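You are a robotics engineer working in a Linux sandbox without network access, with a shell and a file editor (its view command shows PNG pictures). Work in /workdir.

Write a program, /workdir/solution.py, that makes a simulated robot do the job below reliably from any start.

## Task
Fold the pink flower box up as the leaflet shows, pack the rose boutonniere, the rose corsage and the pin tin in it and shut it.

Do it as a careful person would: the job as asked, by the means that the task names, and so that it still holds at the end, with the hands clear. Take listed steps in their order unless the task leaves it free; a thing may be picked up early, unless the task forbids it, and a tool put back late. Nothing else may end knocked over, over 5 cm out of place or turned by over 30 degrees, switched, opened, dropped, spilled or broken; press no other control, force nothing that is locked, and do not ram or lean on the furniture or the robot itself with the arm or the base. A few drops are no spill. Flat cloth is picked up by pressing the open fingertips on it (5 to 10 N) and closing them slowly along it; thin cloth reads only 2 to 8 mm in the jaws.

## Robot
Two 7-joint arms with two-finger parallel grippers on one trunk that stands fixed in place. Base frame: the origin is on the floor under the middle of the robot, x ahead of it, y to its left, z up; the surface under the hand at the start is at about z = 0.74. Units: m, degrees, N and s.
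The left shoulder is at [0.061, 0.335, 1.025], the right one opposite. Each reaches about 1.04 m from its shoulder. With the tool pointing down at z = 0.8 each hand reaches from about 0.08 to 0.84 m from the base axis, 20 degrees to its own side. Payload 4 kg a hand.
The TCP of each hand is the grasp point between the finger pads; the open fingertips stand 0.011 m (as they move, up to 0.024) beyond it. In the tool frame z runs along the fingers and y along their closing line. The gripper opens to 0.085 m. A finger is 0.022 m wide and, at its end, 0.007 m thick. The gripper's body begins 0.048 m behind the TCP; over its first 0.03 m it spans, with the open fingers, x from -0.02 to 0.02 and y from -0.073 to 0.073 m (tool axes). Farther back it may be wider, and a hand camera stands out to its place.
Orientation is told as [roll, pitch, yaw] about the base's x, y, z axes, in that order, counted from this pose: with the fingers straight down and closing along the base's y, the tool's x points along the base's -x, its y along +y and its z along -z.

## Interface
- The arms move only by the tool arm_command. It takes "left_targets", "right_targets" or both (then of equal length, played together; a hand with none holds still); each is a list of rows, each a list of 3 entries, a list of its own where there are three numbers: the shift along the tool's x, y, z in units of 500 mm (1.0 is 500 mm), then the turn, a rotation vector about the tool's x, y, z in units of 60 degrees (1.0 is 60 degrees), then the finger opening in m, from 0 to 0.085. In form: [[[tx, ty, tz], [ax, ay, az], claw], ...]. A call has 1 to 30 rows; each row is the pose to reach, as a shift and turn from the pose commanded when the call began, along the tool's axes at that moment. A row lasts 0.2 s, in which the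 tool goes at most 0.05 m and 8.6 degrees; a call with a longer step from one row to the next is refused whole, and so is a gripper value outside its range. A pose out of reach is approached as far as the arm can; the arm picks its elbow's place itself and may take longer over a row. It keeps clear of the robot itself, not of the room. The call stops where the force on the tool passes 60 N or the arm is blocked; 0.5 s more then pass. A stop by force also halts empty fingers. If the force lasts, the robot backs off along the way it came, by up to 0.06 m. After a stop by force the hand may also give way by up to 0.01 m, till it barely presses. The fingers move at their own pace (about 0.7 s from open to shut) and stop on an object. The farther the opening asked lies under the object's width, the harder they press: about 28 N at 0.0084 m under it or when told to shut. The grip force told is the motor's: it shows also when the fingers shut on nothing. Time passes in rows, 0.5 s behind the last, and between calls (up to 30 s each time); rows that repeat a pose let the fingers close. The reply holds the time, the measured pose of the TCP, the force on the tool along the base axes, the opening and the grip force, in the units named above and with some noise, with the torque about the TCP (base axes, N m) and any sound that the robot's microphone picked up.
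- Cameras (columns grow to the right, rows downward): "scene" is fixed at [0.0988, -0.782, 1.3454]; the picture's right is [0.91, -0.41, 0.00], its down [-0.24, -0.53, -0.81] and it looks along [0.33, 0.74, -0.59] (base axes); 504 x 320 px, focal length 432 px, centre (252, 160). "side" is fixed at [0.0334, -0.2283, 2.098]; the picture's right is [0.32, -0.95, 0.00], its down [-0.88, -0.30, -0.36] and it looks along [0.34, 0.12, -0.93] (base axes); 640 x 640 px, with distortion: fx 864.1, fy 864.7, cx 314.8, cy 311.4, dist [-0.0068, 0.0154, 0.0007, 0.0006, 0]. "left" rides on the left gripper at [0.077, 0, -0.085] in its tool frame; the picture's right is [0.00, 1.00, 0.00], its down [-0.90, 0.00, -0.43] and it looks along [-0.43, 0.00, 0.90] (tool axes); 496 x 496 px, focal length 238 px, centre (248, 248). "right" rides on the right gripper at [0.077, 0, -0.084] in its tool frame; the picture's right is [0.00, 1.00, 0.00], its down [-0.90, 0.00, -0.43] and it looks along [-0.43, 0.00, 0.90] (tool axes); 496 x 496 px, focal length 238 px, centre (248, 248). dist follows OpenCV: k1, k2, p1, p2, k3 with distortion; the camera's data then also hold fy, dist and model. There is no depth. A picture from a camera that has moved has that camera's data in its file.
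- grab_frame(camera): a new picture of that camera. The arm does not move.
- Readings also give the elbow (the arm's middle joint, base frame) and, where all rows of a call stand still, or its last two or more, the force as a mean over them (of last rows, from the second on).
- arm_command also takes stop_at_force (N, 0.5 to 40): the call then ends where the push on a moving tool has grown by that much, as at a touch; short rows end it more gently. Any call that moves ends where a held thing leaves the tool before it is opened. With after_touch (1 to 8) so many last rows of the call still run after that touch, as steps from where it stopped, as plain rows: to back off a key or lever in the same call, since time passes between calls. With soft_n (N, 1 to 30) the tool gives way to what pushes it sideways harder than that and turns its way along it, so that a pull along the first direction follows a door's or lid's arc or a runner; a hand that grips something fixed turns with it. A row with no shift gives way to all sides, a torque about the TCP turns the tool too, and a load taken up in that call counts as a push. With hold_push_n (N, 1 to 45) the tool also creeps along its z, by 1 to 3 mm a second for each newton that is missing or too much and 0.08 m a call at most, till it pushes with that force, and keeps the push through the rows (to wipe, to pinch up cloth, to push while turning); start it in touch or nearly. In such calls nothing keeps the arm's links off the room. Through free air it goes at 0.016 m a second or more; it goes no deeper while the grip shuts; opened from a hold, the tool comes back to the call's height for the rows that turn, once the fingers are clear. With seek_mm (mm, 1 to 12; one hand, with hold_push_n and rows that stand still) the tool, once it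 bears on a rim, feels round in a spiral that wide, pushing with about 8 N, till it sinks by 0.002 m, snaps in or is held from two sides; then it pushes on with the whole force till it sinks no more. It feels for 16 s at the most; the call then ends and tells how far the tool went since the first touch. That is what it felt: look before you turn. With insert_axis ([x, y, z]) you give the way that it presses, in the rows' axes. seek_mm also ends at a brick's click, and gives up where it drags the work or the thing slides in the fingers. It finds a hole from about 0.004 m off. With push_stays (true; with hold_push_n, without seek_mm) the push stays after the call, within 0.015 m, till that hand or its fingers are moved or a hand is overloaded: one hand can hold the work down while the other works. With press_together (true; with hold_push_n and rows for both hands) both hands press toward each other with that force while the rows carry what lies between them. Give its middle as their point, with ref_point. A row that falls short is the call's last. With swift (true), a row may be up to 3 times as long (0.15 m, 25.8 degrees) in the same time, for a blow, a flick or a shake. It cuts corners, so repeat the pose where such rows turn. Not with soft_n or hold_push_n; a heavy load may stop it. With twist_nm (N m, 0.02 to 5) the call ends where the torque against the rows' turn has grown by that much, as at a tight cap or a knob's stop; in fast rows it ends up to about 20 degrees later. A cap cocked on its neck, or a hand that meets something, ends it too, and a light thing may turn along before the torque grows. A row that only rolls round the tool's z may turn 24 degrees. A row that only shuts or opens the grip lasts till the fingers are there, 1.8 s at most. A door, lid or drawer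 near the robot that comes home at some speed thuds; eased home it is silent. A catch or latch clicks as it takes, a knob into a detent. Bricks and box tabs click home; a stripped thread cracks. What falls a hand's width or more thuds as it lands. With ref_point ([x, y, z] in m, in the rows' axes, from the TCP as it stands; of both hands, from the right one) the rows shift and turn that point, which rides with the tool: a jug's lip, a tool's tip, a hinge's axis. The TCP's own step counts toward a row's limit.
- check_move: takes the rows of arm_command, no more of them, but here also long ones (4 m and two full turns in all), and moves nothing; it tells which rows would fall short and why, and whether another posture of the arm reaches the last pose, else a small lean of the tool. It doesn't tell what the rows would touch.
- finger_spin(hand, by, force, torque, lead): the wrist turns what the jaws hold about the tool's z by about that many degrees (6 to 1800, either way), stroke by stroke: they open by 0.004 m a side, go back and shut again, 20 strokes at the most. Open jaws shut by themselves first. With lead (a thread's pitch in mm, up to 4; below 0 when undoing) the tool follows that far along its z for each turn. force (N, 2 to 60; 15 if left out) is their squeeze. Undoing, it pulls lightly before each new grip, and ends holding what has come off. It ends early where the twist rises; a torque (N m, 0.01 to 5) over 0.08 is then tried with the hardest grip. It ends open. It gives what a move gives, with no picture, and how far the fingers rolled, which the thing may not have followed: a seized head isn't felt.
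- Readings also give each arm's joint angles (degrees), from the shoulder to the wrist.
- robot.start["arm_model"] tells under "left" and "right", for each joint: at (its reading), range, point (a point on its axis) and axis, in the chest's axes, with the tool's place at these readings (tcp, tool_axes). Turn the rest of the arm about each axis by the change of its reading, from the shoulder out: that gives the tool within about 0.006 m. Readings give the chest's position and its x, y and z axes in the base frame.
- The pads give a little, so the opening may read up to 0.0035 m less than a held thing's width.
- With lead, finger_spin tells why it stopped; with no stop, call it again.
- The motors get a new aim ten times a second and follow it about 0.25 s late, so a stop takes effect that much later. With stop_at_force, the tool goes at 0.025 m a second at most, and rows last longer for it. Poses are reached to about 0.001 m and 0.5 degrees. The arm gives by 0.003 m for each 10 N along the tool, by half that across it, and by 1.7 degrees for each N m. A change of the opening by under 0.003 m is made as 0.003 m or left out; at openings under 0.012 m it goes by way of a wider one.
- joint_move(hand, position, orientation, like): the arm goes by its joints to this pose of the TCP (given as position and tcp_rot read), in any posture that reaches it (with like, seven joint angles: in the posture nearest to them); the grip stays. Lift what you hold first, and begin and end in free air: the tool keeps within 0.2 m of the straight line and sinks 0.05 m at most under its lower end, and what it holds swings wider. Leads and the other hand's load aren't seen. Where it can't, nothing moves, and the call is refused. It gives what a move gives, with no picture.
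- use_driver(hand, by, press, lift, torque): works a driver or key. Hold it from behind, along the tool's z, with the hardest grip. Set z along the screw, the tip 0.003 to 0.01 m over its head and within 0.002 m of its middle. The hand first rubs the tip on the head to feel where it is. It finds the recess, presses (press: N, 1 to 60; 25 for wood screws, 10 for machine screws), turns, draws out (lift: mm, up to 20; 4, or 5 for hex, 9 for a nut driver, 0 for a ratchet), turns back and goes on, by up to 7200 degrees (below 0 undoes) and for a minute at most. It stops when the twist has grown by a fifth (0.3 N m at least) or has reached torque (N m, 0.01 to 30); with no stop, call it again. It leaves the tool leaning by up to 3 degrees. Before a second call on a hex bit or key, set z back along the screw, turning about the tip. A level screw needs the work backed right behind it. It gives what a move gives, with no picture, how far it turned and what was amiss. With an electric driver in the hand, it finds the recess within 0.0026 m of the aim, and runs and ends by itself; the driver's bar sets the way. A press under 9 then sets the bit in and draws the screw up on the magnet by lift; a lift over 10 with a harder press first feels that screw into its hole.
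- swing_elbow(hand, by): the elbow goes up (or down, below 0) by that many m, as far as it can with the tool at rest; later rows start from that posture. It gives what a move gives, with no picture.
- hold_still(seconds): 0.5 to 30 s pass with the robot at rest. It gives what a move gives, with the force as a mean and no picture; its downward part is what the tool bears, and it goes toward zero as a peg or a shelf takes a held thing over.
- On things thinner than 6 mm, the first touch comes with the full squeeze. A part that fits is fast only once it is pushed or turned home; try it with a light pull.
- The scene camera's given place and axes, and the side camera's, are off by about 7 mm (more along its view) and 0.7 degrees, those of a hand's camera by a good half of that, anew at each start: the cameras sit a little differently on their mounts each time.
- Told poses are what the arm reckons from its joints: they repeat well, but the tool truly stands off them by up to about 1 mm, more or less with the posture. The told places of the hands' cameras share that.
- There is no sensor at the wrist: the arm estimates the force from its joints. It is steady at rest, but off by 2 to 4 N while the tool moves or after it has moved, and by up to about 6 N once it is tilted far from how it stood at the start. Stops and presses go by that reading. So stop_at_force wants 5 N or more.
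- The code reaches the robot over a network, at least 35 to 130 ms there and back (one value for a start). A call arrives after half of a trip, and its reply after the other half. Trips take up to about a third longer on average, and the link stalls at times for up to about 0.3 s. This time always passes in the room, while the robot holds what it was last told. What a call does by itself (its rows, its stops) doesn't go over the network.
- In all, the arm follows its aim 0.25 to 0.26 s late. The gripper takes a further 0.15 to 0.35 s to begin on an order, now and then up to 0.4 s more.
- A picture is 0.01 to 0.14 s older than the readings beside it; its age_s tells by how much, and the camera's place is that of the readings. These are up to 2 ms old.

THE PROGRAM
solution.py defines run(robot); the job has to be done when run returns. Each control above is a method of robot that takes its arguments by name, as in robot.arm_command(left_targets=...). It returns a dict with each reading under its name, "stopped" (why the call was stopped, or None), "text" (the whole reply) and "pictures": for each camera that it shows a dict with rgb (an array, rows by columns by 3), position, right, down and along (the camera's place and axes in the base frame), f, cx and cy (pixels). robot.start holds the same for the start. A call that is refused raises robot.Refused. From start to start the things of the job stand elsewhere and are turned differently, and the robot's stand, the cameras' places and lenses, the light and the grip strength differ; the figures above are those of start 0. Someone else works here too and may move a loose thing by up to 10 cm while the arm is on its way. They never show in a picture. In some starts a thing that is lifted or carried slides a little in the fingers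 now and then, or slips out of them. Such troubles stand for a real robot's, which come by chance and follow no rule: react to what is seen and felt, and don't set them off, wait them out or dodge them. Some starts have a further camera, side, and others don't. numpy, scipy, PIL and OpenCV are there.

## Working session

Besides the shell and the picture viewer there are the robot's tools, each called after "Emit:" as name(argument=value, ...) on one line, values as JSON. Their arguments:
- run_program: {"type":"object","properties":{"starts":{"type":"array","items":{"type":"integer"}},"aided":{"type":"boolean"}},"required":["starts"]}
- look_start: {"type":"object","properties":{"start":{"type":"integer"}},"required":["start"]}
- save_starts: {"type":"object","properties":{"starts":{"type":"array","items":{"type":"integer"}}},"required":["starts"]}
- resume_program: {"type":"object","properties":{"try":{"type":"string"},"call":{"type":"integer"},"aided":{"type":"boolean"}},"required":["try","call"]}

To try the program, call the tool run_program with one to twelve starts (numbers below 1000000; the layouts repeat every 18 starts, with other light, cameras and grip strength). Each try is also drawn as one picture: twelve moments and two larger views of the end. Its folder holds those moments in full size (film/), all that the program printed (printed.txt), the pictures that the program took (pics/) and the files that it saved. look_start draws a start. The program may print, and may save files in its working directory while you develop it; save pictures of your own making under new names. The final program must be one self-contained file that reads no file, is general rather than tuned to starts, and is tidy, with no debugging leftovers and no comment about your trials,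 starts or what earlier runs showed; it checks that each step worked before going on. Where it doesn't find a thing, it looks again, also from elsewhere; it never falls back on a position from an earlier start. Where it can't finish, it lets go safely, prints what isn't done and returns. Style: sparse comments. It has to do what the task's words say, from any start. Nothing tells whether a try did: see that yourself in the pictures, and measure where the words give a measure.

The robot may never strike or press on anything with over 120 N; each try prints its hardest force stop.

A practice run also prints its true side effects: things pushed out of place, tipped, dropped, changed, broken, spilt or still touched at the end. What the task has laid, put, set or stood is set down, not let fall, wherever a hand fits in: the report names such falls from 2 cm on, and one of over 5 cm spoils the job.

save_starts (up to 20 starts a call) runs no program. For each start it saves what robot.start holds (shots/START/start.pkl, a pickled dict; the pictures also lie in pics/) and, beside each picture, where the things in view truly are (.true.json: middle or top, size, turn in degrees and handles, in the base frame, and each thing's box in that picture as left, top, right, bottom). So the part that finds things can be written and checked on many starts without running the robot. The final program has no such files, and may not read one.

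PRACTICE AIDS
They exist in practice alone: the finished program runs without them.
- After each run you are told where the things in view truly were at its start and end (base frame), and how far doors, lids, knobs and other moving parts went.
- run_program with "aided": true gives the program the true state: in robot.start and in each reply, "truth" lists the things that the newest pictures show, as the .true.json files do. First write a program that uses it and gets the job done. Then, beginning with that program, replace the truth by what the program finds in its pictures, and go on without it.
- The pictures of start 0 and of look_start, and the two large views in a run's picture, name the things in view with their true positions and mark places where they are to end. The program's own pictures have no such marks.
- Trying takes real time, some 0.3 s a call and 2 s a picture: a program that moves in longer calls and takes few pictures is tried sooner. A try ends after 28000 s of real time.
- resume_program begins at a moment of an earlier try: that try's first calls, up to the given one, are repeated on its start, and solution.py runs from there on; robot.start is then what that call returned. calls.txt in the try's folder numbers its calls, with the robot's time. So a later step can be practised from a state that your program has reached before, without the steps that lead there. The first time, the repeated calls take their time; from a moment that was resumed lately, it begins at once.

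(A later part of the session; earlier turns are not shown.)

```bash
cd /workdir && cat src/40_fold.py
```

```text
TRIES = 4


class Job(Bench):
    def steps(self):
        steps = [("finding the blank", self.find_blank), ("laying the blank within reach", self.lay_blank)]
        steps += [("folding a side up", partial(self.fold_side, s)) for s in (-1, 1)]
        steps += [("folding an ear in", partial(self.fold_ear, s, e)) for e in (-1, 1) for s in (1, -1)]
        steps += [("raising the front wall", self.raise_front), ("locking the front wall", self.lock_front)]
        steps += [("creasing the back wall", self.tip_tray)]
        steps += [("folding a lid wing", partial(self.fold_wing, s)) for s in (-1, 1)]
        steps += [("folding the lid flap", self.fold_flap), ("standing the box on its floor", self.lower_tray)]
        steps += [("packing the " + item.name, partial(self.pack, item)) for item in ITEMS]
        return steps + [("shutting the lid", self.shut)]

    def attempt(self, name, step):
        self.coming = None
        for self.tried in range(TRIES):
            try:
                if self.tried:
                    self.withdraw()
                    if any(self.arms.twisted(hand) for hand in HANDS):
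                        self.survey(go=self.arms.swing)
                    if self.ground:
                        self.find_box()
                step()
                return True
            except (Trouble, self.arms.robot.Refused) as trouble:
                print("Trouble in %s: %s" % (name, trouble))
        return False

    def find_blank(self):
        """Finds the blank, and from its outline how the hands' cameras sit on their mounts."""
        A = self.arms
        self.box = None
        for hand in HANDS:
            A.lift(hand, HIGH)
        views = self.survey(LOOKOUTS[1], A.swing) + self.find_box()
        x, y, _ = self.box.point((0, 70, 0))
        for hand in HANDS:
            home, side = A.cmd[hand], A.chain[hand].side
            A.travel(hand, np.array([min(x, 0.58) - 0.04, side * max(side * y, -0.05), TABLE + 0.24]), aim([sin(10), 0, -cos(10)], AHEAD))
            views.append(self.look(hand))
            A.travel(hand, *home)
        for hand in HANDS:
            self.ready(hand)
        views += self.look_both()
        self.box, _, found = fit_box(views, self.box, {}, mounts=self.mounts)
        if found < 0.9:
            raise Trouble("the pictures of the blank don't agree")
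        self.ground = Ground(views, self.box)

    def lay_blank(self):
        """Slides the blank, caught between fingertips in two of its notches, to where the hands can work on it."""
        A, F, B = self.arms, self.front, self.back

        def notch(hand, box, z):
            return self.finger(F, (93, -152, z), box=box) if hand == F else box.pose((-119, 148, z), -UP, AHEAD)

        def cage(box, z):
            return {hand: [notch(hand, box, z)] for hand in HANDS}

        def drawn(hand, way):
            """The fingertips rest on the table, but for where they pass onto it over its edge."""
            x = np.array([notch(hand, box, 0)[0][0] for box in way]) - self.ground.edge
            climbs = (x > -0.03) & (x < 0) & (np.gradient(x) > 0)
            return [notch(hand, box, 0.7 if climb else -2) for box, climb in zip(way, climbs)]

        def plan():
            return plan_slide(self.ground, self.box, [A.chain[F].shoulder, A.chain[B].shoulder])

        for _ in range(3):
            if not plan():
                return
            for hand in HANDS:
                p, R, _ = notch(hand, self.box, 200)
                A.travel(hand, A.chain[hand].within(p, R), R)
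            A.move(cage(self.box, 90), rest=1)
            self.locate(self.look_both())
            way = [self.box] * 3 + plan()
            A.move(cage(self.box, 30))
            A.move(cage(self.box, 1), rest=1, stop_at_force=9)
            A.move({hand: drawn(hand, way) for hand in HANDS}, rest=1)
            self.box = way[-1]
            A.move(cage(self.box, 60))
            self.ready(F)
            self.ready(B)
            self.locate(self.look_both())

    def fold_panel(self, hand, name, width, lift_at, bend_at, angle):
        """Lifts a flat panel by friction on its edge, gets under it and bends it far enough for the crease to set."""
        A, e = self.arms, self.end(hand)
        out, hinge = np.array([*PANELS[name][1], 0.0]), PANELS[name][2]

        def at(d, z, place, lean=0.0):
            tip = out * (d + FINGER) + UP * z
            if out[0]:
                return self.finger(hand, tip + ALONG * place, lean)
            return self.box.pose(tip, [0, -e * sin(lean), -cos(lean)], AHEAD)

        def bent(a, clear=0.0):
            r = 0.7 * width
            return at(hinge + 2 + r * cos(a) + 1.5 * sin(a) + clear, 1.5 + r * sin(a) - 1.5 * cos(a), bend_at, 20)

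        # Where the card ends just short of the table's edge, the fingertips must not catch on that edge.
        brink = -0.003 < self.box.point(out * (hinge + width) + ALONG * lift_at)[0] - self.ground.edge < 0.015
        self.land(hand, lambda z: at(hinge + width + 5, z, lift_at + e * max(0, z - 40) / 2), hover=brink)
        if self.push_edge(hand, -out, 14, 13):
            real, cmd = self.tip(hand), self.tip(hand, True)
            give, hinge = (real - cmd) @ out, min(real @ out - FINGER - width, hinge - 1)
            low = min(cmd[2], real[2]) - 11 * np.linalg.norm(A.cmd[hand][1][:2, 2])
            A.move({hand: [at(hinge + (width - give) * cos(a) + 1.5 * sin(a), low + (width - 0.7 * give) * sin(a), lift_at) for a in range(5, 56, 5)]})
            A.move({hand: [at(hinge + width - 5, 42, lift_at), at(hinge + width + 14, 30, bend_at, 20)]}, step=0.015)
        A.move({hand: [at(hinge + width + 10, 6, bend_at, 20)]}, step=0.015)
        A.move({hand: [at(hinge + 5 + width * cos(a), max(6, width * sin(a) - 17), bend_at, 20) for a in range(25, 86, 5)]})
        A.move({hand: [bent(a) for a in np.linspace(95, angle, 6)]}, step=0.008, turn=4)
        A.robot.hold_still(seconds=7)
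        A.move({hand: [bent((angle + 90) / 2), bent(90), bent(80, 22)]}, step=0.01)

    def fold_side(self, s):
        """Folds a side so far that it stands quite upright afterward; its ears bend outward meanwhile."""
        self.hold(self.back, 5, (-6 * s, 0, 30))
        self.fold_panel(self.front, ("side", s), WALL, 0, -45, 167)
        self.confirm(self.front, {("side", s): 92, ("ear", s, -1): -40, ("ear", s, 1): -40}, {("side", s): 30})

    def fold_ear(self, s, e):
        A, hand = self.arms, self.front if e < 0 else self.back
        self.hold(other(hand), -5 * e, (0, 0, 18))

        def at(a, r, face, out=0.0):
            x = HALF_X + 3 - r * sin(a) + (1.5 + out) * cos(a) + FINGER * face
            y = EAR_Y + r * cos(a) + (1.5 + out) * sin(a) + 11 * cos(20)
            return self.finger(hand, np.array([s * x, e * y, 27]), 20)

        way = [at(a, 40, 1) for a in range(0, 91, 10)] + [at(a, r, -1) for a, r in zip(np.linspace(100, 145, 6), np.linspace(30, 47, 6))]
        A.move({hand: [self.finger(hand, np.array([s * 143, e * 96, z]), 20) for z in (120, 27)]})
        A.move({hand: way}, step=0.008)
        A.robot.hold_still(seconds=6)
        A.move({hand: [at(125, 49, -1), at(105, 50, -1), at(85, 50, -1, 12)]}, step=0.012)
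        self.confirm(hand, {("ear", s, e): 83}, {("ear", s, e): -30})

    def raise_front(self):
        """Creases the front wall and its two inner panels by sweeping them over the box's floor."""
        A, F, at = self.arms, self.front, self.lengthwise
        self.hold(self.back, 35, (0, 4, 25))
        self.angles = {"front": 0, "inner": 0, **self.angles}
        self.land(F, lambda z: at(-207, z))
        if self.push_edge(F, ALONG, 10, 13):
            real, cmd = self.tip(F), self.tip(F, True)
            reach = -HALF_Y - cmd[1] - FINGER
            A.move({F: [at(-HALF_Y - (reach - a / 4) * cos(a), min(cmd[2], real[2]) + reach * sin(a)) for a in (3, 6, 10, 15, 20, 24, 28)]}, rest=10)
            A.move({F: [at(-198, 36), at(-214, 25), at(-211, 2)]}, step=0.01, rest=2)
            self.tare(F)
            self.push_edge(F, ALONG, 6, 20)
            A.move({F: [at(-192, 20), at(-174, 43)]}, step=0.008, rest=10)
            A.move({F: [at(-216, 30, 10)]}, step=0.01)
        A.move({F: [at(-216, 4, 10)]}, step=0.01, rest=1)
        for point in (-203, 4, 10), (-194, 20, 18), (-178, 41, 25), (-154, 61, 25), (-126, 78, 28), (-97, 86, 35), (-68, 82, 25), (-49, 63, 10):
            A.move({F: [at(*point)]}, step=0.008, turn=4)
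        A.robot.hold_still(seconds=5)
        A.move({F: [at(-68, 85, 25), at(-105, 100, 35), at(-160, 100, 45)]}, step=0.015)
        self.confirm(F, {"front": 42, "top": 46, "inner": 15}, {"front": 10, "top": 10, "inner": 0})

    def lock_front(self):
        """Rolls the inner wall down over the ears with the open jaws and pinches its tabs into their slots."""
        A, F = self.arms, self.front
        self.hold(self.back, 35, (0, 4, 25))
        A.clicks = 0
        A.move({F: [self.lengthwise(-160, 180, 20), self.lengthwise(-170, 130, 45)]})
        try:
            for way in ([(-170, 50, 60, 40)], [(-150, 42, 60, 40), (-84, 45, 60, 40)], [(-84, 40, 48, 40), (-84, 36, 37, 40), (-84, 32, 28, 40), (-84, 27, 17, 40)],
                        [(-84, 20, 8, 36)], [(-84, 12, 0, 30)], [(-84, 10, 0, 21)], [(-84, 11, 0, 12)], [(-84, 12, 0, 0)]):
                A.move({F: [self.astride(*point) for point in way]}, step=0.008, turn=4, rest=3)
            for lean in (4, 8):
                if A.gap(F) > 0.012:
                    A.move({F: [self.astride(-87, 13, lean, 0), self.astride(-84, 12, 0, 0)]}, step=0.002, turn=2, rest=3)
            A.move({F: [self.astride(-84, 12, 0, 12), self.astride(-88, 12, 0, 30)]}, step=0.008, rest=3)
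        except Trouble:
            A.grip(F, 0.06)
            raise
        self.rise(F, 90)
        A.grip(F, 0)
        A.move({F: [self.finger(F, (0, -78, z)) for z in (90, 66)]}, rest=2)
        self.tare(F)
        self.nudge(F, (0, 0, -6))
        for newtons in (12, 22):
            if A.clicks < 2:
                self.bear(F, (0, 0, newtons))
        if A.clicks < 2 and not (self.force(F)[2] > 15 and self.tip(F)[2] < 63):
            raise Trouble("the tabs haven't gone home")
        square = dict.fromkeys(["front", ("side", -1), ("side", 1), ("ear", -1, -1), ("ear", 1, -1)], 90)
        self.confirm(F, {**square, "top": 80, "inner": 100}, {"front": 45, "top": 46, "inner": 35})

    def tip_tray(self):
        """Creases the back wall by tipping the tray over onto the lid; it stays tipped, and the lid lies flat."""
        if self.angles.get("tipped"):
            return
        A, F = self.arms, self.front
        self.coming = {"back": 38, "tipped": True}
        self.hold(self.back, 255, (0, 4, 28))

        def arc(a, out=0):
            r, z = 2 * HALF_Y - 1.5 + out, 48.5
            return self.lead(F, HALF_Y - r * cos(a) + z * sin(a), 1.5 + r * sin(a) + z * cos(a), max(0, 35 - a / 2))

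        A.move({F: [self.lead(F, -95, 90, 35), arc(0, 10)]}, rest=1)
        A.move({F: [arc(0)]}, step=0.004, rest=2)
        A.move({F: [arc(a) for a in np.arange(3, 91, 3)]})
        A.robot.hold_still(seconds=6)
        A.move({F: [arc(a) for a in range(85, 44, -5)] + [arc(42, 25)]})
        self.confirm(F, self.coming, {"back": 12})

    def fold_wing(self, s):
        hand = self.front if s < 0 else self.back
        e = self.end(hand)
        self.hold(other(hand), 232.5 - 22.5 * e, (-6 * s, 0, 30))
        self.fold_panel(hand, ("wing", s), WING, 232.5 - 17.5 * e, 232.5 + 22.5 * e, 156)
        self.confirm(hand, {("wing", s): 90}, {("wing", s): 30})

    def fold_flap(self):
        self.hold(self.front, 210, (0, -6, 30))
        self.fold_panel(self.back, "flap", FLAP, 0, 0, 116)
        self.confirm(self.back, {"flap": 64}, {"flap": 0})

    def lower_tray(self):
        """Takes the lid up by its flap, so that the tray comes down on its floor again."""
        if not self.angles["tipped"]:
            return
        A, B = self.arms, self.back
        self.coming = {"tipped": False}
        self.hands_off()
        self.locate(self.survey())

        def flap(turn, gap, r=24):
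            y, z, a = FLAP_Y - HALF_Y + r * cos(64), r * sin(64), 64 + turn
            return self.box.pose((0, HALF_Y + y * cos(turn) - z * sin(turn), 1.5 + y * sin(turn) + z * cos(turn)), [0, -cos(a), -sin(a)], AHEAD, gap)

        A.travel(B, *flap(0, 0, 130)[:2])
        A.grip(B, 0.03)
        A.move({B: [flap(0, 0.03)]}, step=0.015)
        try:
            A.grip(B, 0)
            A.move({B: [flap(turn, 0) for turn in np.linspace(2.5, 50, 20)]}, rest=1)
        finally:
            A.grip(B, 0.03)
        A.move({B: [flap(50, 0.03, 100)]})
        box, angles, found = self.fit(self.survey(), self.box, {**self.angles, **self.coming})
        if found < 0.6:
            raise Trouble("the tray doesn't stand on its floor")
        self.box, self.angles = box, angles

    def nearest(self, views, item, place):
        """The item's sighting next to a place, or None; after a mishap it may have tumbled."""
        for look in item.looks if self.tried else item.looks[:1]:
            found = [seen for view in views for seen in spot_items(view, self.box, self.angles, item, look) if seen.spot[0] > self.ground.edge + 0.01]
            if found:
                return min(found, key=lambda seen: np.linalg.norm(seen.spot - place))
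        return None

    def find_item(self, item):
        for lookout in LOOKOUTS:
            views = self.survey(lookout)
            self.locate(views)
            seen = self.nearest(views, item, self.box.origin)
            if seen:
                return seen
        raise Trouble("the %s isn't to be seen" % item.name)

    def in_tray(self, spot):
        return np.abs(self.box.local(spot)).max() < HALF_X

    def obstacles(self):
        """Points on the standing parts of the box and on what is packed."""
        points = [FLOOR[::5, ::5][self.packed[::5, ::5] > 0]]
        for corners in slabs(self.angles).values():
            face = corners[len(corners) // 2:]
            rim = np.vstack([np.linspace(a, b, int(np.linalg.norm(b - a) / 8) + 2) for a, b in zip(face, np.roll(face, 1, 0))])
            points += [rim + (face.mean(0) - rim) * k for k in (0, 0.3, 0.6)]
        points = np.vstack(points)
        return self.box.point(points[points[:, 2] > 10])

    def grasp(self, hand, item, seen):
        """The best pose for gripping an item: in reach, clear of the box, and as upright as may be."""
        chain, points, spot, options = self.arms.chain[hand], self.obstacles(), seen.spot, []
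        height = (spot[2] - TABLE) * 1000 - (CARD if self.in_tray(spot) else 0)
        for turn in range(item.turn, 360, 30 if item.round else 180):
            camera = rot(UP, turn) @ (self.box.M[:, 0] if item.round else seen.axis)
            cramped = max(0, 30 - self.ground.room(spot + 0.09 * camera))
            for lean, toward in [(0, 0)] + [(lean, toward) for lean in range(6, 31, 6) for toward in range(0, 360, 45)]:
                R = aim(rot(UP, toward) @ camera * sin(lean) - UP * cos(lean), camera)
                low = max(item.grip_at, 1 + (item.width / 2 + FINGER) * abs(R[2, 1]) + 11 * abs(R[2, 0]))
                p = spot + R[:, 2] * ((height - low) / cos(lean) / 1000 - tip_length(item.width / 1000))
                faults = 3 * max(0, 5 - clearance(p, R, item.approach, points)) + 5000 * abs(chain.strain(p, R)) + cramped / 2
                roll = abs(chain.roll(p, R))
                options.append((faults + roll / 30 + max(0, roll - 150) + lean / 3 + 40 * abs(R[2, 1]), p, R))
        return min(options, key=lambda option: option[0])[1:]

    def close_on(self, hand, item):
        for gap in item.closings:
            self.arms.grip(hand, gap / 1000)
            if self.arms.squeeze(hand) > 1.1:
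                return True
            self.arms.grip(hand, (gap + 4) / 1000)
        return False

    def look_into_tray(self, hand, item):
        R = aim(-UP, self.arms.cmd[hand][1][:, 0])
        self.arms.travel(hand, self.arms.chain[hand].within(self.box.origin - 0.06 * R[:, 0] + 0.15 * UP, R), R)
        return newly_covered(self.look(hand), self.box, item, self.packed)

    def come_near(self, item):
        """Brings a hand over an item, which after a mishap may lie in the tray; gives the hand and what it sees."""
        A = self.arms
        marks = self.look_into_tray(self.front, item) if self.tried else None
        if marks is not None:
            return self.front, sighting(item, self.box.point(FLOOR[marks > 0]))
        seen = self.find_item(item)
        hand = HANDS[int(seen.spot[1] < 0)]
        p, R = self.grasp(hand, item, seen)
        A.travel(hand, A.chain[hand].within(p - 0.22 * R[:, 2], R), R)
        for _ in range(5):
            A.travel(hand, A.chain[hand].within(p - 0.11 * R[:, 2] - 0.03 * R[:, 0], R), R)
            aimed, seen = (p, R), self.nearest([self.look(hand)], item, seen.spot)
            if not seen:
                break
            p, R = self.grasp(hand, item, seen)
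            if np.linalg.norm(p - aimed[0]) < 0.015 and R[:, 0] @ aimed[1][:, 0] > cos(35) or item.from_tail and seen.length < STANDING:
                return hand, seen
        raise Trouble("the %s isn't where it was" % item.name)

    def lay_down(self, hand, spot):
        """Tips a flower that stands on its head over: toward the tray's middle or, on the table, away from the near edge."""
        A, foot = self.arms, np.array([spot[0], spot[1], TABLE])
        way = unit(self.box.origin - foot + 0.005 * AHEAD) if self.in_tray(spot) else AHEAD
        R = min((aim(-UP, np.cross(way, UP) * s) for s in (-1, 1)), key=lambda R: abs(A.chain[hand].roll(foot, R)))
        A.travel(hand, foot - 0.02 * way + 0.13 * UP, R)
        A.move({hand: [(foot + d * way + 0.059 * UP, R, 0) for d in (-0.02, 0.015)]}, touch=True, stop_at_force=6)
        self.rise(hand, 150)

    def pick(self, item):
        A = self.arms
        hand, seen = self.come_near(item)
        if item.from_tail and seen.length < STANDING:
            self.lay_down(hand, seen.spot)
            hand, seen = self.come_near(item)
        p, R = self.grasp(hand, item, seen)
        A.claw[hand] = item.approach / 1000
        A.travel(hand, A.chain[hand].within(p - 0.11 * R[:, 2], R), R)
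        A.move({hand: [(A.chain[hand].within(p - 0.07 * R[:, 2], R), R, A.claw[hand])]})
        for near in A.chain[hand].within(p - 0.035 * R[:, 2], R), p:
            A.move({hand: [(near, R, A.claw[hand])]}, rest=1, stop_at_force=9)
            if self.look(hand).bare(seen.cover) > 0.4:
                raise Trouble("the %s has been moved" % item.name)
        if not self.close_on(hand, item):
            A.grip(hand, item.approach / 1000)
            raise Trouble("the %s isn't rightly in the jaws" % item.name)
        A.carrier, self.tilted = hand, np.linalg.norm(R[2, :2])

    def pack(self, item):
        A = self.arms
        if not A.carries():
            A.carrier = None
            marks = self.look_into_tray(self.front, item) if self.tried == TRIES - 1 else None
            if marks is not None:
                print("The %s stays in the tray as it fell." % item.name)
                self.packed |= marks
                return self.rise(self.front, 215)
            self.pick(item)
        hand, chain = A.carrier, A.chain[A.carrier]
        x, y, _ = FLOOR[self.packed > 0].T
        row = min([item.row] + [each.row for each in ITEMS], key=lambda row: np.sum((abs(x) < 30) & (abs(y - row) < 15)) // 300)

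        def over(z):
            poses = [self.box.pose((0, row, z), -UP, rot(UP, item.turn + turn) @ AHEAD, item.width / 1000)[:2] for turn in (0, 180)]
            return (*min(poses, key=lambda pose: abs(chain.roll(*pose))), A.claw[hand])

        height, low = 90 if self.tip(hand)[1] < 70 else 215, CARD + item.grip_at + 1.5 + 30 * self.tilted
        self.rise(hand, 40)
        self.rise(hand, height)
        if self.tip(hand)[0] > 120:  # round the leaflet
            self.nudge(hand, (120 - self.tip(hand)[0], 0, 0), step=0.03)
        A.travel(hand, *over(height)[:2])
        A.move({hand: [over(90)]}, rest=1)
        self.locate([self.look(other(hand))])
        A.move({hand: [over(80), over(60)]})
        A.move({hand: [over(low)]}, rest=1, touch=True, stop_at_force=7)
        if not A.carries():
            raise Trouble("the %s has slipped out" % item.name)
        if self.tip(hand)[2] > low + 15:
            raise Trouble("the %s has met something on its way down" % item.name)
        A.grip(hand, (item.width + 10) / 1000)
        A.carrier = None
        self.rise(hand, 110)
        marks = self.look_into_tray(hand, item)
        if marks is None:
            raise Trouble("the %s isn't in the tray" % item.name)
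        self.rise(hand, 215)
        self.packed |= marks

    def shut(self):
        """One hand folds the lid over while the other stops the box, tucks the flap in and presses the lid down."""
        A, F, B = self.arms, self.front, self.back
        self.coming = {"back": 80, "lid": 60}
        self.locate(self.survey())
        self.ready(F)
        self.ready(B)

        def on_lid(wall, slope, r, lean, clear=0.0):
            y, z, off = HALF_Y + (LID_Y - HALF_Y) * cos(wall), 1.5 + (LID_Y - HALF_Y) * sin(wall), 1.5 + clear
            return self.lead(B, y + r * cos(slope) + off * sin(slope), z + r * sin(slope) - off * cos(slope), lean)

        A.move({B: [self.lead(B, 300, 200, 30), self.lead(B, 290, 125, 58), on_lid(39, 39, 120, 58, 14)]})
        A.move({F: [self.lead(F, *point) for point in ((-150, 130, 40), (-120, 48, 40), (-95, 48, 40), (-84, 48, 40))]}, step=0.02, rest=2)
        A.move({B: [on_lid(*point) for point in ((55, 58, 110, 55), (68, 76, 60, 50), (80, 92, 38, 50), (88, 112, 36, 45), (89, 130, 36, 35),
                                                 (89, 140, 38, 25), (89, 150, 44, 18), (89, 158, 50, 12))]}, step=0.008, turn=4, rest=1, stop_at_force=15)
        A.move({F: [self.lead(F, y, z, 20) for y, z in ((-125, 60), (-125, 125), (-100, 120))]}, step=0.015)
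        for y, z in (-80, 106), (-56, 94):
            A.move({F: [self.lead(F, y, z, 20)]}, step=0.006, rest=1)
        A.move({F: [self.lead(F, y, z, 20) for y, z in np.linspace((-56, 94), (-68, 71), 10)],
                B: [on_lid(89, slope, 50, 12) for slope in np.linspace(158, 172, 10)]}, rest=2)
        A.move({F: [self.lead(F, *point) for point in ((-90, 74, 20), (-90, 120, 10), (-60, 120, 3))]}, step=0.012, rest=1)
        self.tare(F)
        A.move({F: [self.lead(F, -60, 63, 3)]}, step=0.006, rest=2)
        down = self.tip(F)[2] < 65 and self.force(F)[2] < 8
        if down:
            self.nudge(F, (0, 0, -4))
            A.robot.hold_still(seconds=10)
        self.rise(F, 200)
        self.rise(B, 200)
        views = self.survey()
        box, angles, found = self.fit(views, self.box, {**self.angles, "back": 88, "lid": 91, "flap": 89})
        card, seen = sum(view.shows_out(box, angles, {"back": 86, "lid": 75, "flap": 50}) for view in views)
        if not down or found < 0.6 or card >= 0.3 * seen:
            raise Trouble("the lid hasn't stayed shut")

    def let_go(self):
        A = self.arms
        try:
            if self.arms.carrier:
                p, R = A.cmd[self.arms.carrier]
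                A.move({self.arms.carrier: [(np.array([p[0], p[1], TABLE + 0.026]), R, A.claw[self.arms.carrier])]}, touch=True, stop_at_force=7)
                A.grip(self.arms.carrier, min(OPEN, A.gap(self.arms.carrier) + 0.012))
            self.withdraw()
        except (Trouble, A.robot.Refused) as trouble:
            print("Trouble in letting go:", trouble)


def run(robot):
    job = Job(robot)
    steps = job.steps()
    for n, (name, step) in enumerate(steps):
        if not job.attempt(name, step):
            job.let_go()
            print("Not done: " + ", ".join(dict.fromkeys(name for name, _ in steps[n:])))
            return
    print("The box is folded, packed and shut.")
```

```bash
cd /workdir && cat src/20_see.py src/25_plan.py; cat dev/harness.py
```

```text
def mirrored(points):
    return points + [(-x, y) for x, y in points[::-1]]


def blank_panels():
    """Name: (parent, direction from its crease, the crease's distance from the middle, outline), as the blank lies flat."""
    panels = {
        "base": (None, (0, 1), 0, mirrored([(HALF_X, -HALF_Y), (HALF_X, HALF_Y)])),
        "front": ("base", (0, -1), HALF_Y, mirrored([(86, -139.5), (86, -HALF_Y)])),
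        "top": ("front", (0, -1), 139.5, mirrored([(83, -146.2), (83, -139.5)])),
        "inner": ("top", (0, -1), 146.2, mirrored([(80.8, -201.3), (83.3, -146.2)])),
        "back": ("base", (0, 1), HALF_Y, mirrored([(86, HALF_Y), (86, LID_Y)])),
        "lid": ("back", (0, 1), LID_Y, mirrored([(WING_X, LID_Y), (WING_X, FLAP_Y)])),
        "flap": ("lid", (0, 1), FLAP_Y, mirrored([(78, FLAP_Y), (66, FLAP_Y + FLAP)]))}
    wing = [(WING_X, 145), (92, 147), (101, 153), (110, 163), (120.5, 178), (132.1, 199), (132.1, 266), (WING_X, 286)]
    for s in (-1, 1):
        edge = s * 144.4
        panels["tab", s] = ("inner", (0, -1), 201, [(30 * s, -201), (65 * s, -201), (65 * s, -204), (30 * s, -204)])
        panels["side", s] = ("base", (s, 0), HALF_X, [(s * HALF_X, -EAR_Y), (edge, -EAR_Y), (edge, EAR_Y), (s * HALF_X, EAR_Y)])
        panels["wing", s] = ("lid", (s, 0), WING_X, [(s * x, y) for x, y in wing])
        for e in (-1, 1):
            ear = [(89.5, EAR_Y), (142.5, EAR_Y), (142.5, 117), (132, 138), (89.5, 138)]
            panels["ear", s, e] = (("side", s), (0, e), EAR_Y, [(s * x, e * y) for x, y in ear])
    return panels


PANELS = blank_panels()


def slabs(angles):
    """The corners of every panel, in the box's frame, with the creases folded by these angles."""
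    placed, corners = {None: (np.eye(3), np.zeros(3))}, {}
    for name, (parent, out, crease, outline) in PANELS.items():
        R, t = placed[parent]
        if angles.get(name):
            pivot = np.array([out[0] * crease, out[1] * crease, CARD / 2])
            S = rot([out[1], -out[0], 0], angles[name])
            R, t = R @ S, t + R @ (pivot - S @ pivot)
        placed[name] = R, t
        corners[name] = np.array([(x, y, z) for z in (0 if angles else 2, CARD) for x, y in outline]) @ R.T + t
    R, t = placed["back" if angles.get("tipped") else "base"]
    return {name: (points - t) @ R for name, points in corners.items()}


class View:
    """A hand camera's picture. Its mount is the camera's error: a shift in mm and a turn in degrees, in its own axes."""

    def __init__(self, picture, hand, mounts):
        self.hand, self.mounts = hand, mounts
        self.position = np.array(picture["position"], float)
        self.axes = np.array([picture[k] for k in ("right", "down", "along")], float)
        self.focal = np.array([picture["f"], picture.get("fy", picture["f"])])
        self.centre = np.array([picture["cx"], picture["cy"]]) - 0.5
        self.rgb = cv2.GaussianBlur(np.asarray(picture["rgb"], np.float32), (0, 0), 0.7) + 4
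        r, g, b = self.rgb.transpose(2, 0, 1)
        self.hue = np.log(r * b / g ** 2)
        table = (self.hue > -0.5) & (self.hue < -0.25) & (g > 30)
        if table.sum() > 2000:  # takes the colour cast out
            r = r * 0.86 / np.median((r / g)[table])
        self.red = r - g
        self.leaf = self.hue < -0.65
        self.green = (self.hue < -0.17) & ~self.leaf & (r < g) & (g > 30)
        self.pink = (self.hue > 0.1) & (r > 1.1 * g) & (r > 50)
        self.clear = np.ones(r.shape, np.uint8)
        fingers = np.array([(0, 1), (0, 0.9), (0.33, 0.67), (0.41, 0.67), (0.425, 0.54), (0.575, 0.54), (0.59, 0.67), (0.67, 0.67), (1, 0.9), (1, 1)])
        cv2.fillPoly(self.clear, [np.int32(fingers * r.shape[::-1])], 0)

    def project(self, p):
        mount = self.mounts[self.hand]
        c = ((p - self.position) @ self.axes.T - mount[:3] / 1000) @ Rot.from_rotvec(np.radians(mount[3:])).as_matrix()
        return self.centre + self.focal * c[..., :2] / np.maximum(c[..., 2:], 0.02)

    def onto_table(self, p):
        return self.position + (p - self.position) * (self.position[2] - TABLE) / np.maximum(self.position[2] - p[:, 2:], 0.03)

    def sample(self, layer, pixels, beyond=0.0):
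        return cv2.remap(np.asarray(layer, np.float32), np.float32(pixels), None, cv2.INTER_LINEAR, borderValue=beyond)

    def silhouette(self, box, corners):
        mask = np.zeros(self.hue.shape, np.uint8)
        for points in corners:
            cv2.fillConvexPoly(mask, cv2.convexHull(np.int32(self.project(box.point(points)) * 16)), 1, shift=4)
        return mask

    def edges(self, box, angles, span):
        """Pairs places on the box's outline with where its pink meets the table's green; also counts the places in view."""
        corners = slabs(angles)
        rows, first = [], 0
        for points in corners.values():
            pixels = self.project(box.point(points))
            hull = cv2.convexHull(np.float32(pixels), returnPoints=False)[:, 0]
            for i, j in zip(hull, np.roll(hull, -1)):
                d = pixels[j] - pixels[i]
                n = min(int(np.linalg.norm(d) / 4), 60)
                rows += [(first + i, first + j, (k + 0.5) / n, *unit([d[1], -d[0]])) for k in range(n)]
            first += len(points)
        rows = np.array(rows)
        ends, share, normal = rows[:, :2].astype(int), rows[:, 2:3], rows[:, 3:]
        at = self.project(box.point(between(corners, ends, share)))
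        steps = np.arange(-span - 3, span + 3.1, 0.5)
        line = at[:, None] + normal[:, None] * steps[:, None]
        exposed = self.sample(self.silhouette(box, corners.values()), line, 1)[:, (steps > 2) & (steps < 6)].max(1) == 0
        exposed &= self.sample(self.clear, line).min(1) > 0.99
        red, pink, green = (self.sample(layer, line) for layer in (self.red, self.pink, self.green))
        fall = (red[:, 4:-8] - red[:, 8:-4]) * (pink[:, :-12] > 0.5) * (green[:, 12:] > 0.5)
        k = fall.argmax(1)
        part = red[np.arange(len(at))[:, None], k[:, None] + np.arange(13)]
        inside = np.clip((part - part[:, -1:]) / np.maximum(part[:, :1] - part[:, -1:], 1), 0, 1)
        seen = at + normal * (steps[k] + 0.5 * (inside.sum(1) - 0.5))[:, None]
        keep = exposed & (fall.max(1) > 12)
        in_view = keep | exposed & ((pink + green)[:, [0, -1]].min(1) > 0.5)
        return ends[keep], share[keep], normal[keep], seen[keep], int(in_view.sum())

    def bare(self, points):
        """The share of these places where the table shows."""
        return self.sample(self.green, self.project(points)[None]).mean()

    def shows_out(self, box, angles, rival):
        """Of the pixels where card would stand out at the rival angles, how many show card, and how many there are."""
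        folded = cv2.dilate(self.silhouette(box, slabs(angles).values()), np.ones((7, 7), np.uint8))
        region = (self.silhouette(box, slabs({**angles, **rival}).values()) > folded) & (self.clear > 0)
        return np.array([self.pink[region].sum(), region.sum()])


def between(corners, ends, share):
    points = np.vstack(list(corners.values()))
    return points[ends[:, 0]] * (1 - share) + points[ends[:, 1]] * share


def fit_box(views, box, angles, free=(), mounts=None):
    """Lays the box's outline on the pictures; frees its place, some creases and, if given, the cameras' mounts.

    Returns the place, the angles and the share of the outline that was found there."""
    def unpack(x):
        if mounts:
            mounts.update(zip(HANDS, x[-12:].reshape(2, 6)))
        return Frame([x[0] / 1000, x[1] / 1000, TABLE], x[2]), {**angles, **dict(zip(free, x[3:]))}

    def misses(x):
        place, folds = unpack(x)
        corners = slabs(folds)
        return np.concatenate([((view.project(place.point(between(corners, ends, share))) - seen) * normal).sum(1)
                               for view, (ends, share, normal, seen, _) in zip(views, pairs)])

    x = np.r_[box.origin[:2] * 1000, box.heading, [angles[n] for n in free], np.zeros(12 if mounts else 0)]
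    weight = np.r_[0.2, 0.2, 0.4, [0.25] * len(free), [0.3, 0.3, 0.15, 3, 3, 3] * 2 if mounts else []]
    start = x.copy()
    for span in (14, 7, 3, 3):
        pairs = [view.edges(*unpack(x), span) for view in views]
        x = least_squares(lambda x: np.r_[misses(x), (x - start) * weight], x, loss="cauchy", f_scale=span / 5, x_scale="jac", max_nfev=10).x
    found = (np.abs(misses(x)) < 2).sum() / max(60, sum(p[-1] for p in pairs))
    return (*unpack(x), found)


class Chart:
    """A grid on a level plane, onto which pictures are laid."""

    def __init__(self, low, high, cell, height=0.0):
        self.low, self.cell = np.array(low, float), cell
        x, y = np.meshgrid(*(np.arange(a, b, cell) for a, b in zip(low, high)))
        self.points = np.dstack([x, y, np.full(x.shape, TABLE + height)])

    def lay(self, view, layer):
        return view.sample(layer, view.project(self.points))

    def index(self, p):
        return (np.asarray(p)[..., :2] - self.low) / self.cell

    def cover(self, shapes):
        mask = np.zeros(self.points.shape[:2], np.uint8)
        for points in shapes:
            cv2.fillConvexPoly(mask, cv2.convexHull(np.int32(self.index(points) * 16)), 1, shift=4)
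        return mask


def search_box(views, near, angles, headings):
    """The box's rough place, by matching its shape all over the table, at these headings."""
    chart, stamp = Chart((-0.3, -1.1), (1.3, 1.1), 0.008), Chart((-0.36, -0.36), (0.361, 0.361), 0.008)
    votes = [chart.lay(v, v.clear * (v.pink * 1.0 - v.green)) for v in views]
    corners, best = slabs(angles).values(), (-np.inf, None)
    for heading in headings:
        box, scores = Frame(near, heading), 0
        for view, vote in zip(views, votes):
            shape = stamp.cover(view.onto_table(box.point(points)) - box.origin for points in corners)
            scores = scores + cv2.matchTemplate(vote, np.float32(shape), cv2.TM_CCORR)
        _, score, _, (column, row) = cv2.minMaxLoc(scores)
        if score > best[0]:
            best = score, Frame(chart.points[row, column] + (0.36, 0.36, 0), heading)
    return best[1]


Sighting = namedtuple("Sighting", "spot axis length spread cover")


def principal(points):
    """The long direction of some level points, and their spreads across and along it, in mm."""
    variances, axes = np.linalg.eigh(np.cov(points[:, :2].T * 1000))
    return np.array([*axes[:, 1], 0]), *np.sqrt(variances)


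def sighting(item, points, leaves=()):
    """Where to take an item that covers these places, its direction and its size in mm."""
    cover, whole = points, np.vstack([points, *leaves])
    axis, narrow, wide = principal(points)
    if wide < 1.2 * narrow:
        axis = principal(whole)[0]
    along = points @ axis * 1000 * np.sign(-(((whole - whole.mean(0)) @ axis) ** 3).sum())
    if item.from_tail and np.ptp(along) > STANDING:
        points = points[along < along.min() + 28]
        axis = principal(points)[0]
        axis *= np.sign((whole.mean(0) - points.mean(0)) @ axis)
        points = points + axis * (item.from_tail - 14) / 1000
    return Sighting(points.mean(0), axis, np.ptp(along), narrow, cover)


def blobs(mask, bridge):
    closed = cv2.morphologyEx(np.uint8(mask), cv2.MORPH_CLOSE, np.ones((bridge, bridge)))
    return cv2.findContours(closed, cv2.RETR_EXTERNAL, cv2.CHAIN_APPROX_NONE)[0]


def spot_items(view, box, angles, item, look):
    """Sightings of what has this look, on the table."""
    centre = view.position[:2]
    chart = Chart(centre - 0.5, centre + 0.5, 0.0015, look.height / 1000)
    grown = cv2.dilate(view.silhouette(box, slabs(angles).values()), np.ones((9, 9), np.uint8))
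    level = np.median(view.rgb[view.green][:, 0]) if view.green.any() else 255
    pale = (np.abs(view.hue) < 0.17) & (view.rgb[..., 0] > 1.2 * level)
    mask = chart.lay(view, (view.pink if look.pink else pale) & (view.clear > grown)) > 0.5
    ground, leaf = chart.lay(view, view.green | view.leaf) > 0.5, chart.lay(view, view.leaf) > 0.5
    whole = chart.lay(view, view.clear) > 0.99
    found = []
    for contour in blobs(mask, 3):
        if not look.area[0] < cv2.contourArea(contour) * 1.5 ** 2 < look.area[1]:
            continue
        blob = cv2.drawContours(np.zeros(mask.shape, np.uint8), [contour], 0, 1, -1)
        inner, outer, near = (cv2.dilate(blob, np.ones((n, n))) > 0 for n in (5, 11, 31))
        seen = sighting(item, chart.points[blob > 0], chart.points[leaf & near])
        apart = ground[outer > inner].mean() > 0.55 and whole[inner].all()
        if apart and look.spread[0] < seen.spread < look.spread[1] and seen.length < 95 and leaf[near].sum() * 1.5 ** 2 >= look.leaves:
            found.append(seen)
    return found


FLOOR = np.dstack(np.broadcast_arrays(*np.meshgrid(np.arange(-78.0, 79), np.arange(-68.0, 75)), 12))


def newly_covered(view, box, item, packed):
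    """Marks the largest thing on the tray's floor that isn't among the marks of what is packed; seen from straight above."""
    hue = view.sample(view.hue, view.project(box.point(FLOOR)), 1)
    covered = np.uint8(hue < 0.7 * np.percentile(hue, 70))
    new = cv2.morphologyEx(np.uint8(covered > cv2.dilate(packed, np.ones((7, 7)))), cv2.MORPH_OPEN, np.ones((4, 4)))
    marks, pink = np.zeros_like(packed), item.looks[0].pink
    for contour in sorted(blobs(new, 21 if pink else 5), key=cv2.contourArea)[-1:]:
        cv2.drawContours(marks, [cv2.convexHull(contour) if pink else contour], 0, 1, -1)
    return marks if marks.sum() > 450 else None


class Ground:
    """Where the table is bare, the blank's own place included."""

    def __init__(self, views, box):
        self.chart = Chart((-0.1, -1.0), (1.3, 1.0), 0.004)
        x = self.chart.points[..., 0]
        votes = 0
        for view in views:
            steepness = (view.position[2] - TABLE) / np.linalg.norm(self.chart.points - view.position, axis=2)
            votes = votes + self.chart.lay(view, view.clear * (view.green - 0.7)) * steepness ** 10
        bare = np.uint8(votes > 0)
        blank = cv2.dilate(self.chart.cover(box.point(points) for points in slabs({}).values()), np.ones((5, 5)))
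        self.edge = np.percentile(x[cv2.morphologyEx(bare, cv2.MORPH_OPEN, np.ones((7, 7))) > 0], 0.3)
        free = cv2.morphologyEx(bare | blank | (x < self.edge + 0.02), cv2.MORPH_CLOSE, np.ones((3, 3)))
        self.distance = cv2.distanceTransform(free, cv2.DIST_L2, 5) * 4

    def room(self, points):
        """The distance to the nearest thing, in mm."""
        index = np.clip(np.int32(self.chart.index(points) + 0.5), 0, np.array(self.distance.shape[::-1]) - 1)
        return self.distance[index[..., 1], index[..., 0]]


OUTLINE = np.array([(*np.add(np.multiply(a, 1 - k), np.multiply(b, k)), 0) for *_, corners in PANELS.values()
                    for a, b in zip(corners, corners[1:] + corners[:1]) for k in (0, 0.25, 0.5, 0.75)])
# Where fingers go down beside the blank: X, Y and the room that they need.
LANDINGS = np.array([(0, -222, 30), (0, 362, 30), (-160, 0, 30), (-160, -50, 30), (160, 0, 50), (160, -50, 50),
                     (-150, 230, 40), (150, 235, 50)])
# The nearest and farthest places that the hand from the front and the hand from the lid have to reach.
REACHED = np.array([[(-160, -45, 0), (-125, -135, 0), (160, 0, 0), (0, 170, 0)],
                    [(-125, 135, 0), (0, 400, 0), (150, 215, 0), (60, 20, 0)]])


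def plan_slide(ground, box, shoulders):
    """The places through which to slide the blank so that the hands have room and reach all round it; none if it lies well."""
    side = np.sign(box.heading)

    def cost(origins, heading):
        def at(points):
            return origins[:, None] + Frame((0, 0, 0), heading).point(points)

        cramped = np.hstack([16 - ground.room(at(OUTLINE)), LANDINGS[:, 2] - ground.room(at(LANDINGS * (1, 1, 0)))])
        spans = np.hstack([np.linalg.norm((at(points) - s)[..., :2], axis=2) for points, s in zip(REACHED, shoulders)])
        strained = np.maximum(FOLDED - spans, spans - STRETCHED) + 0.015
        x, y, _ = origins.T
        faults = [cramped.max(1), 500 * strained.max(1), 1000 * (ground.edge + 0.105 - x)]
        return np.maximum(faults, 0).sum(0) + ((x - 0.45) / 0.05) ** 2 + ((side * y + 0.06) / 0.05) ** 2 + ((side * heading - 90) / 8) ** 2

    origins = Chart((0.34, -0.2), (0.63, 0.2), 0.01).points.reshape(-1, 3)
    goals = [(c, origin, heading) for heading in side * np.arange(78, 103, 6) for c, origin in zip(cost(origins, heading), origins)]
    limit = cost(box.origin[None], box.heading)[0] - 2.5
    needed = min(12, ground.room(box.point(OUTLINE)).min() - 1)
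    for c, origin, heading in sorted(goals, key=lambda goal: goal[0])[:400]:
        goal = Frame(origin, heading)
        n = math.ceil(np.linalg.norm(origin - box.origin) / 0.008 + abs(wrap(heading - box.heading)) / 1.5) + 2
        if c > limit or n < 6:
            break
        for early, late in ((1, 1), (2, 1), (1, 2)):
            way = [box.toward(goal, min(1, k * early), min(1, k * late)) for k in np.linspace(0, 1, n)[1:]]
            if all(ground.room(place.point(OUTLINE)).min() >= needed for place in way):
                return way
    return []


import pickle, os


class Tape:
    def __init__(self, robot, resume):
        self.robot, self.log, self.old, self.n = robot, [], [], 0
        self.Refused = robot.Refused
        self.start = robot.start
        self.T = {}
        if resume:
            d = pickle.load(open('/workdir/runs/%s/tape.pkl' % resume[0], 'rb'))
            self.start, self.old = d['start'], d['log'][:resume[1]]

    def __getattr__(self, name):
        def call(**kw):
            if self.n < len(self.old):
                nm, okw, r = self.old[self.n]
                if nm != name or str(okw)[:4000] != str(kw)[:4000]:
                    if not getattr(Tape, 'warned', 0) or nm != name:
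                        _print('TAPE MISMATCH at', self.n + 1, nm, name, 'of', len(self.old)); Tape.warned = 1
            else:
                try:
                    r = getattr(self.robot, name)(**kw)
                except self.Refused as e:
                    r = ('refused', str(e))
            self.n += 1
            self.log.append((name, kw, r))
            if isinstance(r, tuple):
                print('REFUSED', name, r[1][:300])
                raise self.Refused(r[1])
            if name == 'grab_frame':
                for t in r.get('truth', []):
                    self.T[t['name'].replace('pink flower box ', '')] = dict(t, call=self.n)
            extra = [l[:170] for l in r['text'].split('\n') if not l.startswith(('stops so far', 't:', 'left_', 'right_', 'chest')) and 'joints allow' not in l and l.strip() not in ('', 'taken')]
            if extra and name != 'check_move':
                print('  #%d' % self.n, *extra)
            return r
        return call

    def save(self):
        pickle.dump({'start': self.start, 'log': self.log, 'fits': FITS}, open('tape.pkl', 'wb'))


_print = print
TAPE = None
FITS = []


def print(*a):
    if TAPE is None or TAPE.n >= len(TAPE.old):
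        with open('log.txt', 'a') as f:
            _print(*a, file=f)
        if str(a[0]).startswith(('Trouble', 'Not', 'The box', '   items')):
            _print('#%d' % TAPE.n, *[str(x)[:130] for x in a])


def short(n):
    return n if n == 'lid' else ''.join(w[0] for w in n.split())


def fresh(k):
    return {n: t for n, t in TAPE.T.items() if t['call'] > TAPE.n - k}


def tell(box, k=2):
    T = fresh(k)
    b = T.get('pink flower box')
    s = ' '.join('%s=%.0f' % (short(n), t['now']) for n, t in sorted(T.items()) if abs(t.get('now', 0)) > 1.5)
    if b:
        s += ' | off %s %.1f t%s' % (np.round(box.local(b['centre'])[:2], 1), (b['yaw'] + 90 - box.heading + 90) % 180 - 90, b['tilt'])
    return s


def say(job, tag, hands=HANDS):
    A = job.arms
    print('#%d' % TAPE.n, tag, *['%s %s F%s g%.1f' % (h[0], np.round(job.tip(h), 1), np.round(job.box.M.T @ A.force(h), 1), A.gap(h) * 1000) for h in hands])


def peek(job, *cams):
    for c in cams or ('side',):
        try:
            TAPE.grab_frame(camera=c)
        except TAPE.Refused:
            pass
    print('   #%d T' % TAPE.n, tell(job.box, len(cams) or 1))


_fit_box = fit_box


def fit_box(views, box, angles, free=(), mounts=None):
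    r = _fit_box(views, box, angles, free, mounts)
    FITS.append((TAPE.n, len(views), box.origin, box.heading, angles, free, r[0].origin, r[0].heading, r[1], r[2], dict(views[0].mounts)))
    print('  #%d fit%d %.2f' % (TAPE.n, len(views), r[2]), np.round(r[0].origin[:2], 3), '%.1f' % r[0].heading,
          *['%s=%.0f' % (n if isinstance(n, str) else n[0][0] + '-+'[n[1] > 0], r[1][n]) for n in free], '| T', tell(r[0], min(2, len(views))),
          *([np.round(m, 1) for m in mounts.values()] if mounts else []))
    return r


_shows_out = View.shows_out


def shows_out(self, box, angles, rival):
    folded = cv2.dilate(self.silhouette(box, slabs(angles).values()), np.ones((7, 7), np.uint8))
    region = (self.silhouette(box, slabs({**angles, **rival}).values()) > folded) & (self.clear > 0)
    print('  #%d out %d/%d | T' % (TAPE.n, self.pink[region].sum(), region.sum()), tell(box, 1))
    return _shows_out(self, box, angles, rival)


View.shows_out = shows_out
_bare = View.bare


def bare(self, points):
    r = _bare(self, points)
    print('  #%d bare %.2f' % (TAPE.n, r))
    return r


View.bare = bare
_spot_items = spot_items


def spot_items(view, box, angles, item, look):
    r = _spot_items(view, box, angles, item, look)
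    t = TAPE.T.get(item.name)
    if r:
        print('  #%d spot' % TAPE.n, view.hand, *['%s %.0f l%.0f' % (np.round(p[:2], 3), bearing(a), l) for p, a, l, *_ in r], '| T', t and (t['centre'], t['yaw'], t['tilt']))
    return r


_newly = newly_covered


def newly_covered(view, box, item, packed):
    m = _newly(view, box, item, packed)
    t = TAPE.T.get(item.name)
    s = m is not None and sighting(item, box.point(FLOOR[m > 0]))
    print('  #%d tray' % TAPE.n, s and '%d %s %.0f l%.0f' % (m.sum(), np.round(box.local(s.spot)[:2]), bearing(s.axis), s.length), '| T', t and (np.round(box.local(t['centre'])), t['yaw'], t['tilt']))
    return m


_plan_slide = plan_slide


def plan_slide(ground, box, shoulders):
    r = _plan_slide(ground, box, shoulders)
    if r:
        print('  plan', np.round(r[-1].origin[:2], 3), r[-1].heading, len(r), 'edge %.3f' % ground.edge)
    return r


_attempt = Job.attempt


def attempt(self, name, step):
    print('#%d t=%.0f' % (TAPE.n, self.arms.last['t']), name)
    ok = _attempt(self, name, step)
    if name.startswith(('packing', 'shutting')):
        print('   items', *['%s %s t%s' % (i.name[5:9], np.round(self.box.local(TAPE.T[i.name]['centre'])), TAPE.T[i.name]['tilt']) for i in ITEMS if i.name in fresh(4)])
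    if STOP and name.startswith(STOP):
        raise SystemExit
    return ok


Job.attempt = attempt
_run = run



def jump(job):
    """Rebuilds the job's state at the resumed call without replaying the steps."""
    d = pickle.load(open('/workdir/runs/%s/tape.pkl' % RESUME[0], 'rb'))
    job.find_blank()
    A, n = job.arms, RESUME[1]
    A.last = TAPE.start
    A.cmd = {h: A.pose(h) for h in HANDS}
    for name, kw, r in TAPE.old:
        if isinstance(r, tuple) or name in ('grab_frame', 'hold_still'):
            continue
        A.last = r
        if name == 'joint_move':
            A.cmd[kw['hand']] = np.array(kw['position']), from_rpy(kw['orientation'])
        for h in HANDS:
            if kw.get(h + '_targets'):
                (p, R), (t, a, A.claw[h]) = A.cmd[h], kw[h + '_targets'][-1]
                A.cmd[h] = p + R @ t * 0.5, R @ Rot.from_rotvec(np.array(a) * math.radians(60)).as_matrix()
            if r['stopped']:
                A.cmd[h] = A.pose(h)
    TAPE.log, TAPE.n = list(TAPE.old), n
    FITS[:] = [f for f in d['fits'] if f[0] <= n]
    f = [f for f in d['fits'] if f[0] > n][0]
    job.box, job.angles = Frame(f[2], f[3]), dict(f[4])
    for k in job.angles:
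        if k in ('back', 'flap') or k[0] == 'wing':
            job.angles[k] = {'back': 38, 'flap': 64}.get(k, 90)
    job.angles.pop('lid', 0)
    for h in HANDS:
        if job.tip(h)[2] < 20:
            job.holding = h, None


_steps = Job.steps


def steps(self):
    all = _steps(self)
    if JUMP:
        jump(self)
        all = all[[n.startswith(JUMP) for n, _ in all].index(True):]
    return all


Job.steps = steps


def run(robot):
    global TAPE
    np.set_printoptions(suppress=True, linewidth=200)
    TAPE = Tape(robot, RESUME)
    try:
        _run(TAPE)
    except SystemExit:
        pass
    finally:
        TAPE.save()
```

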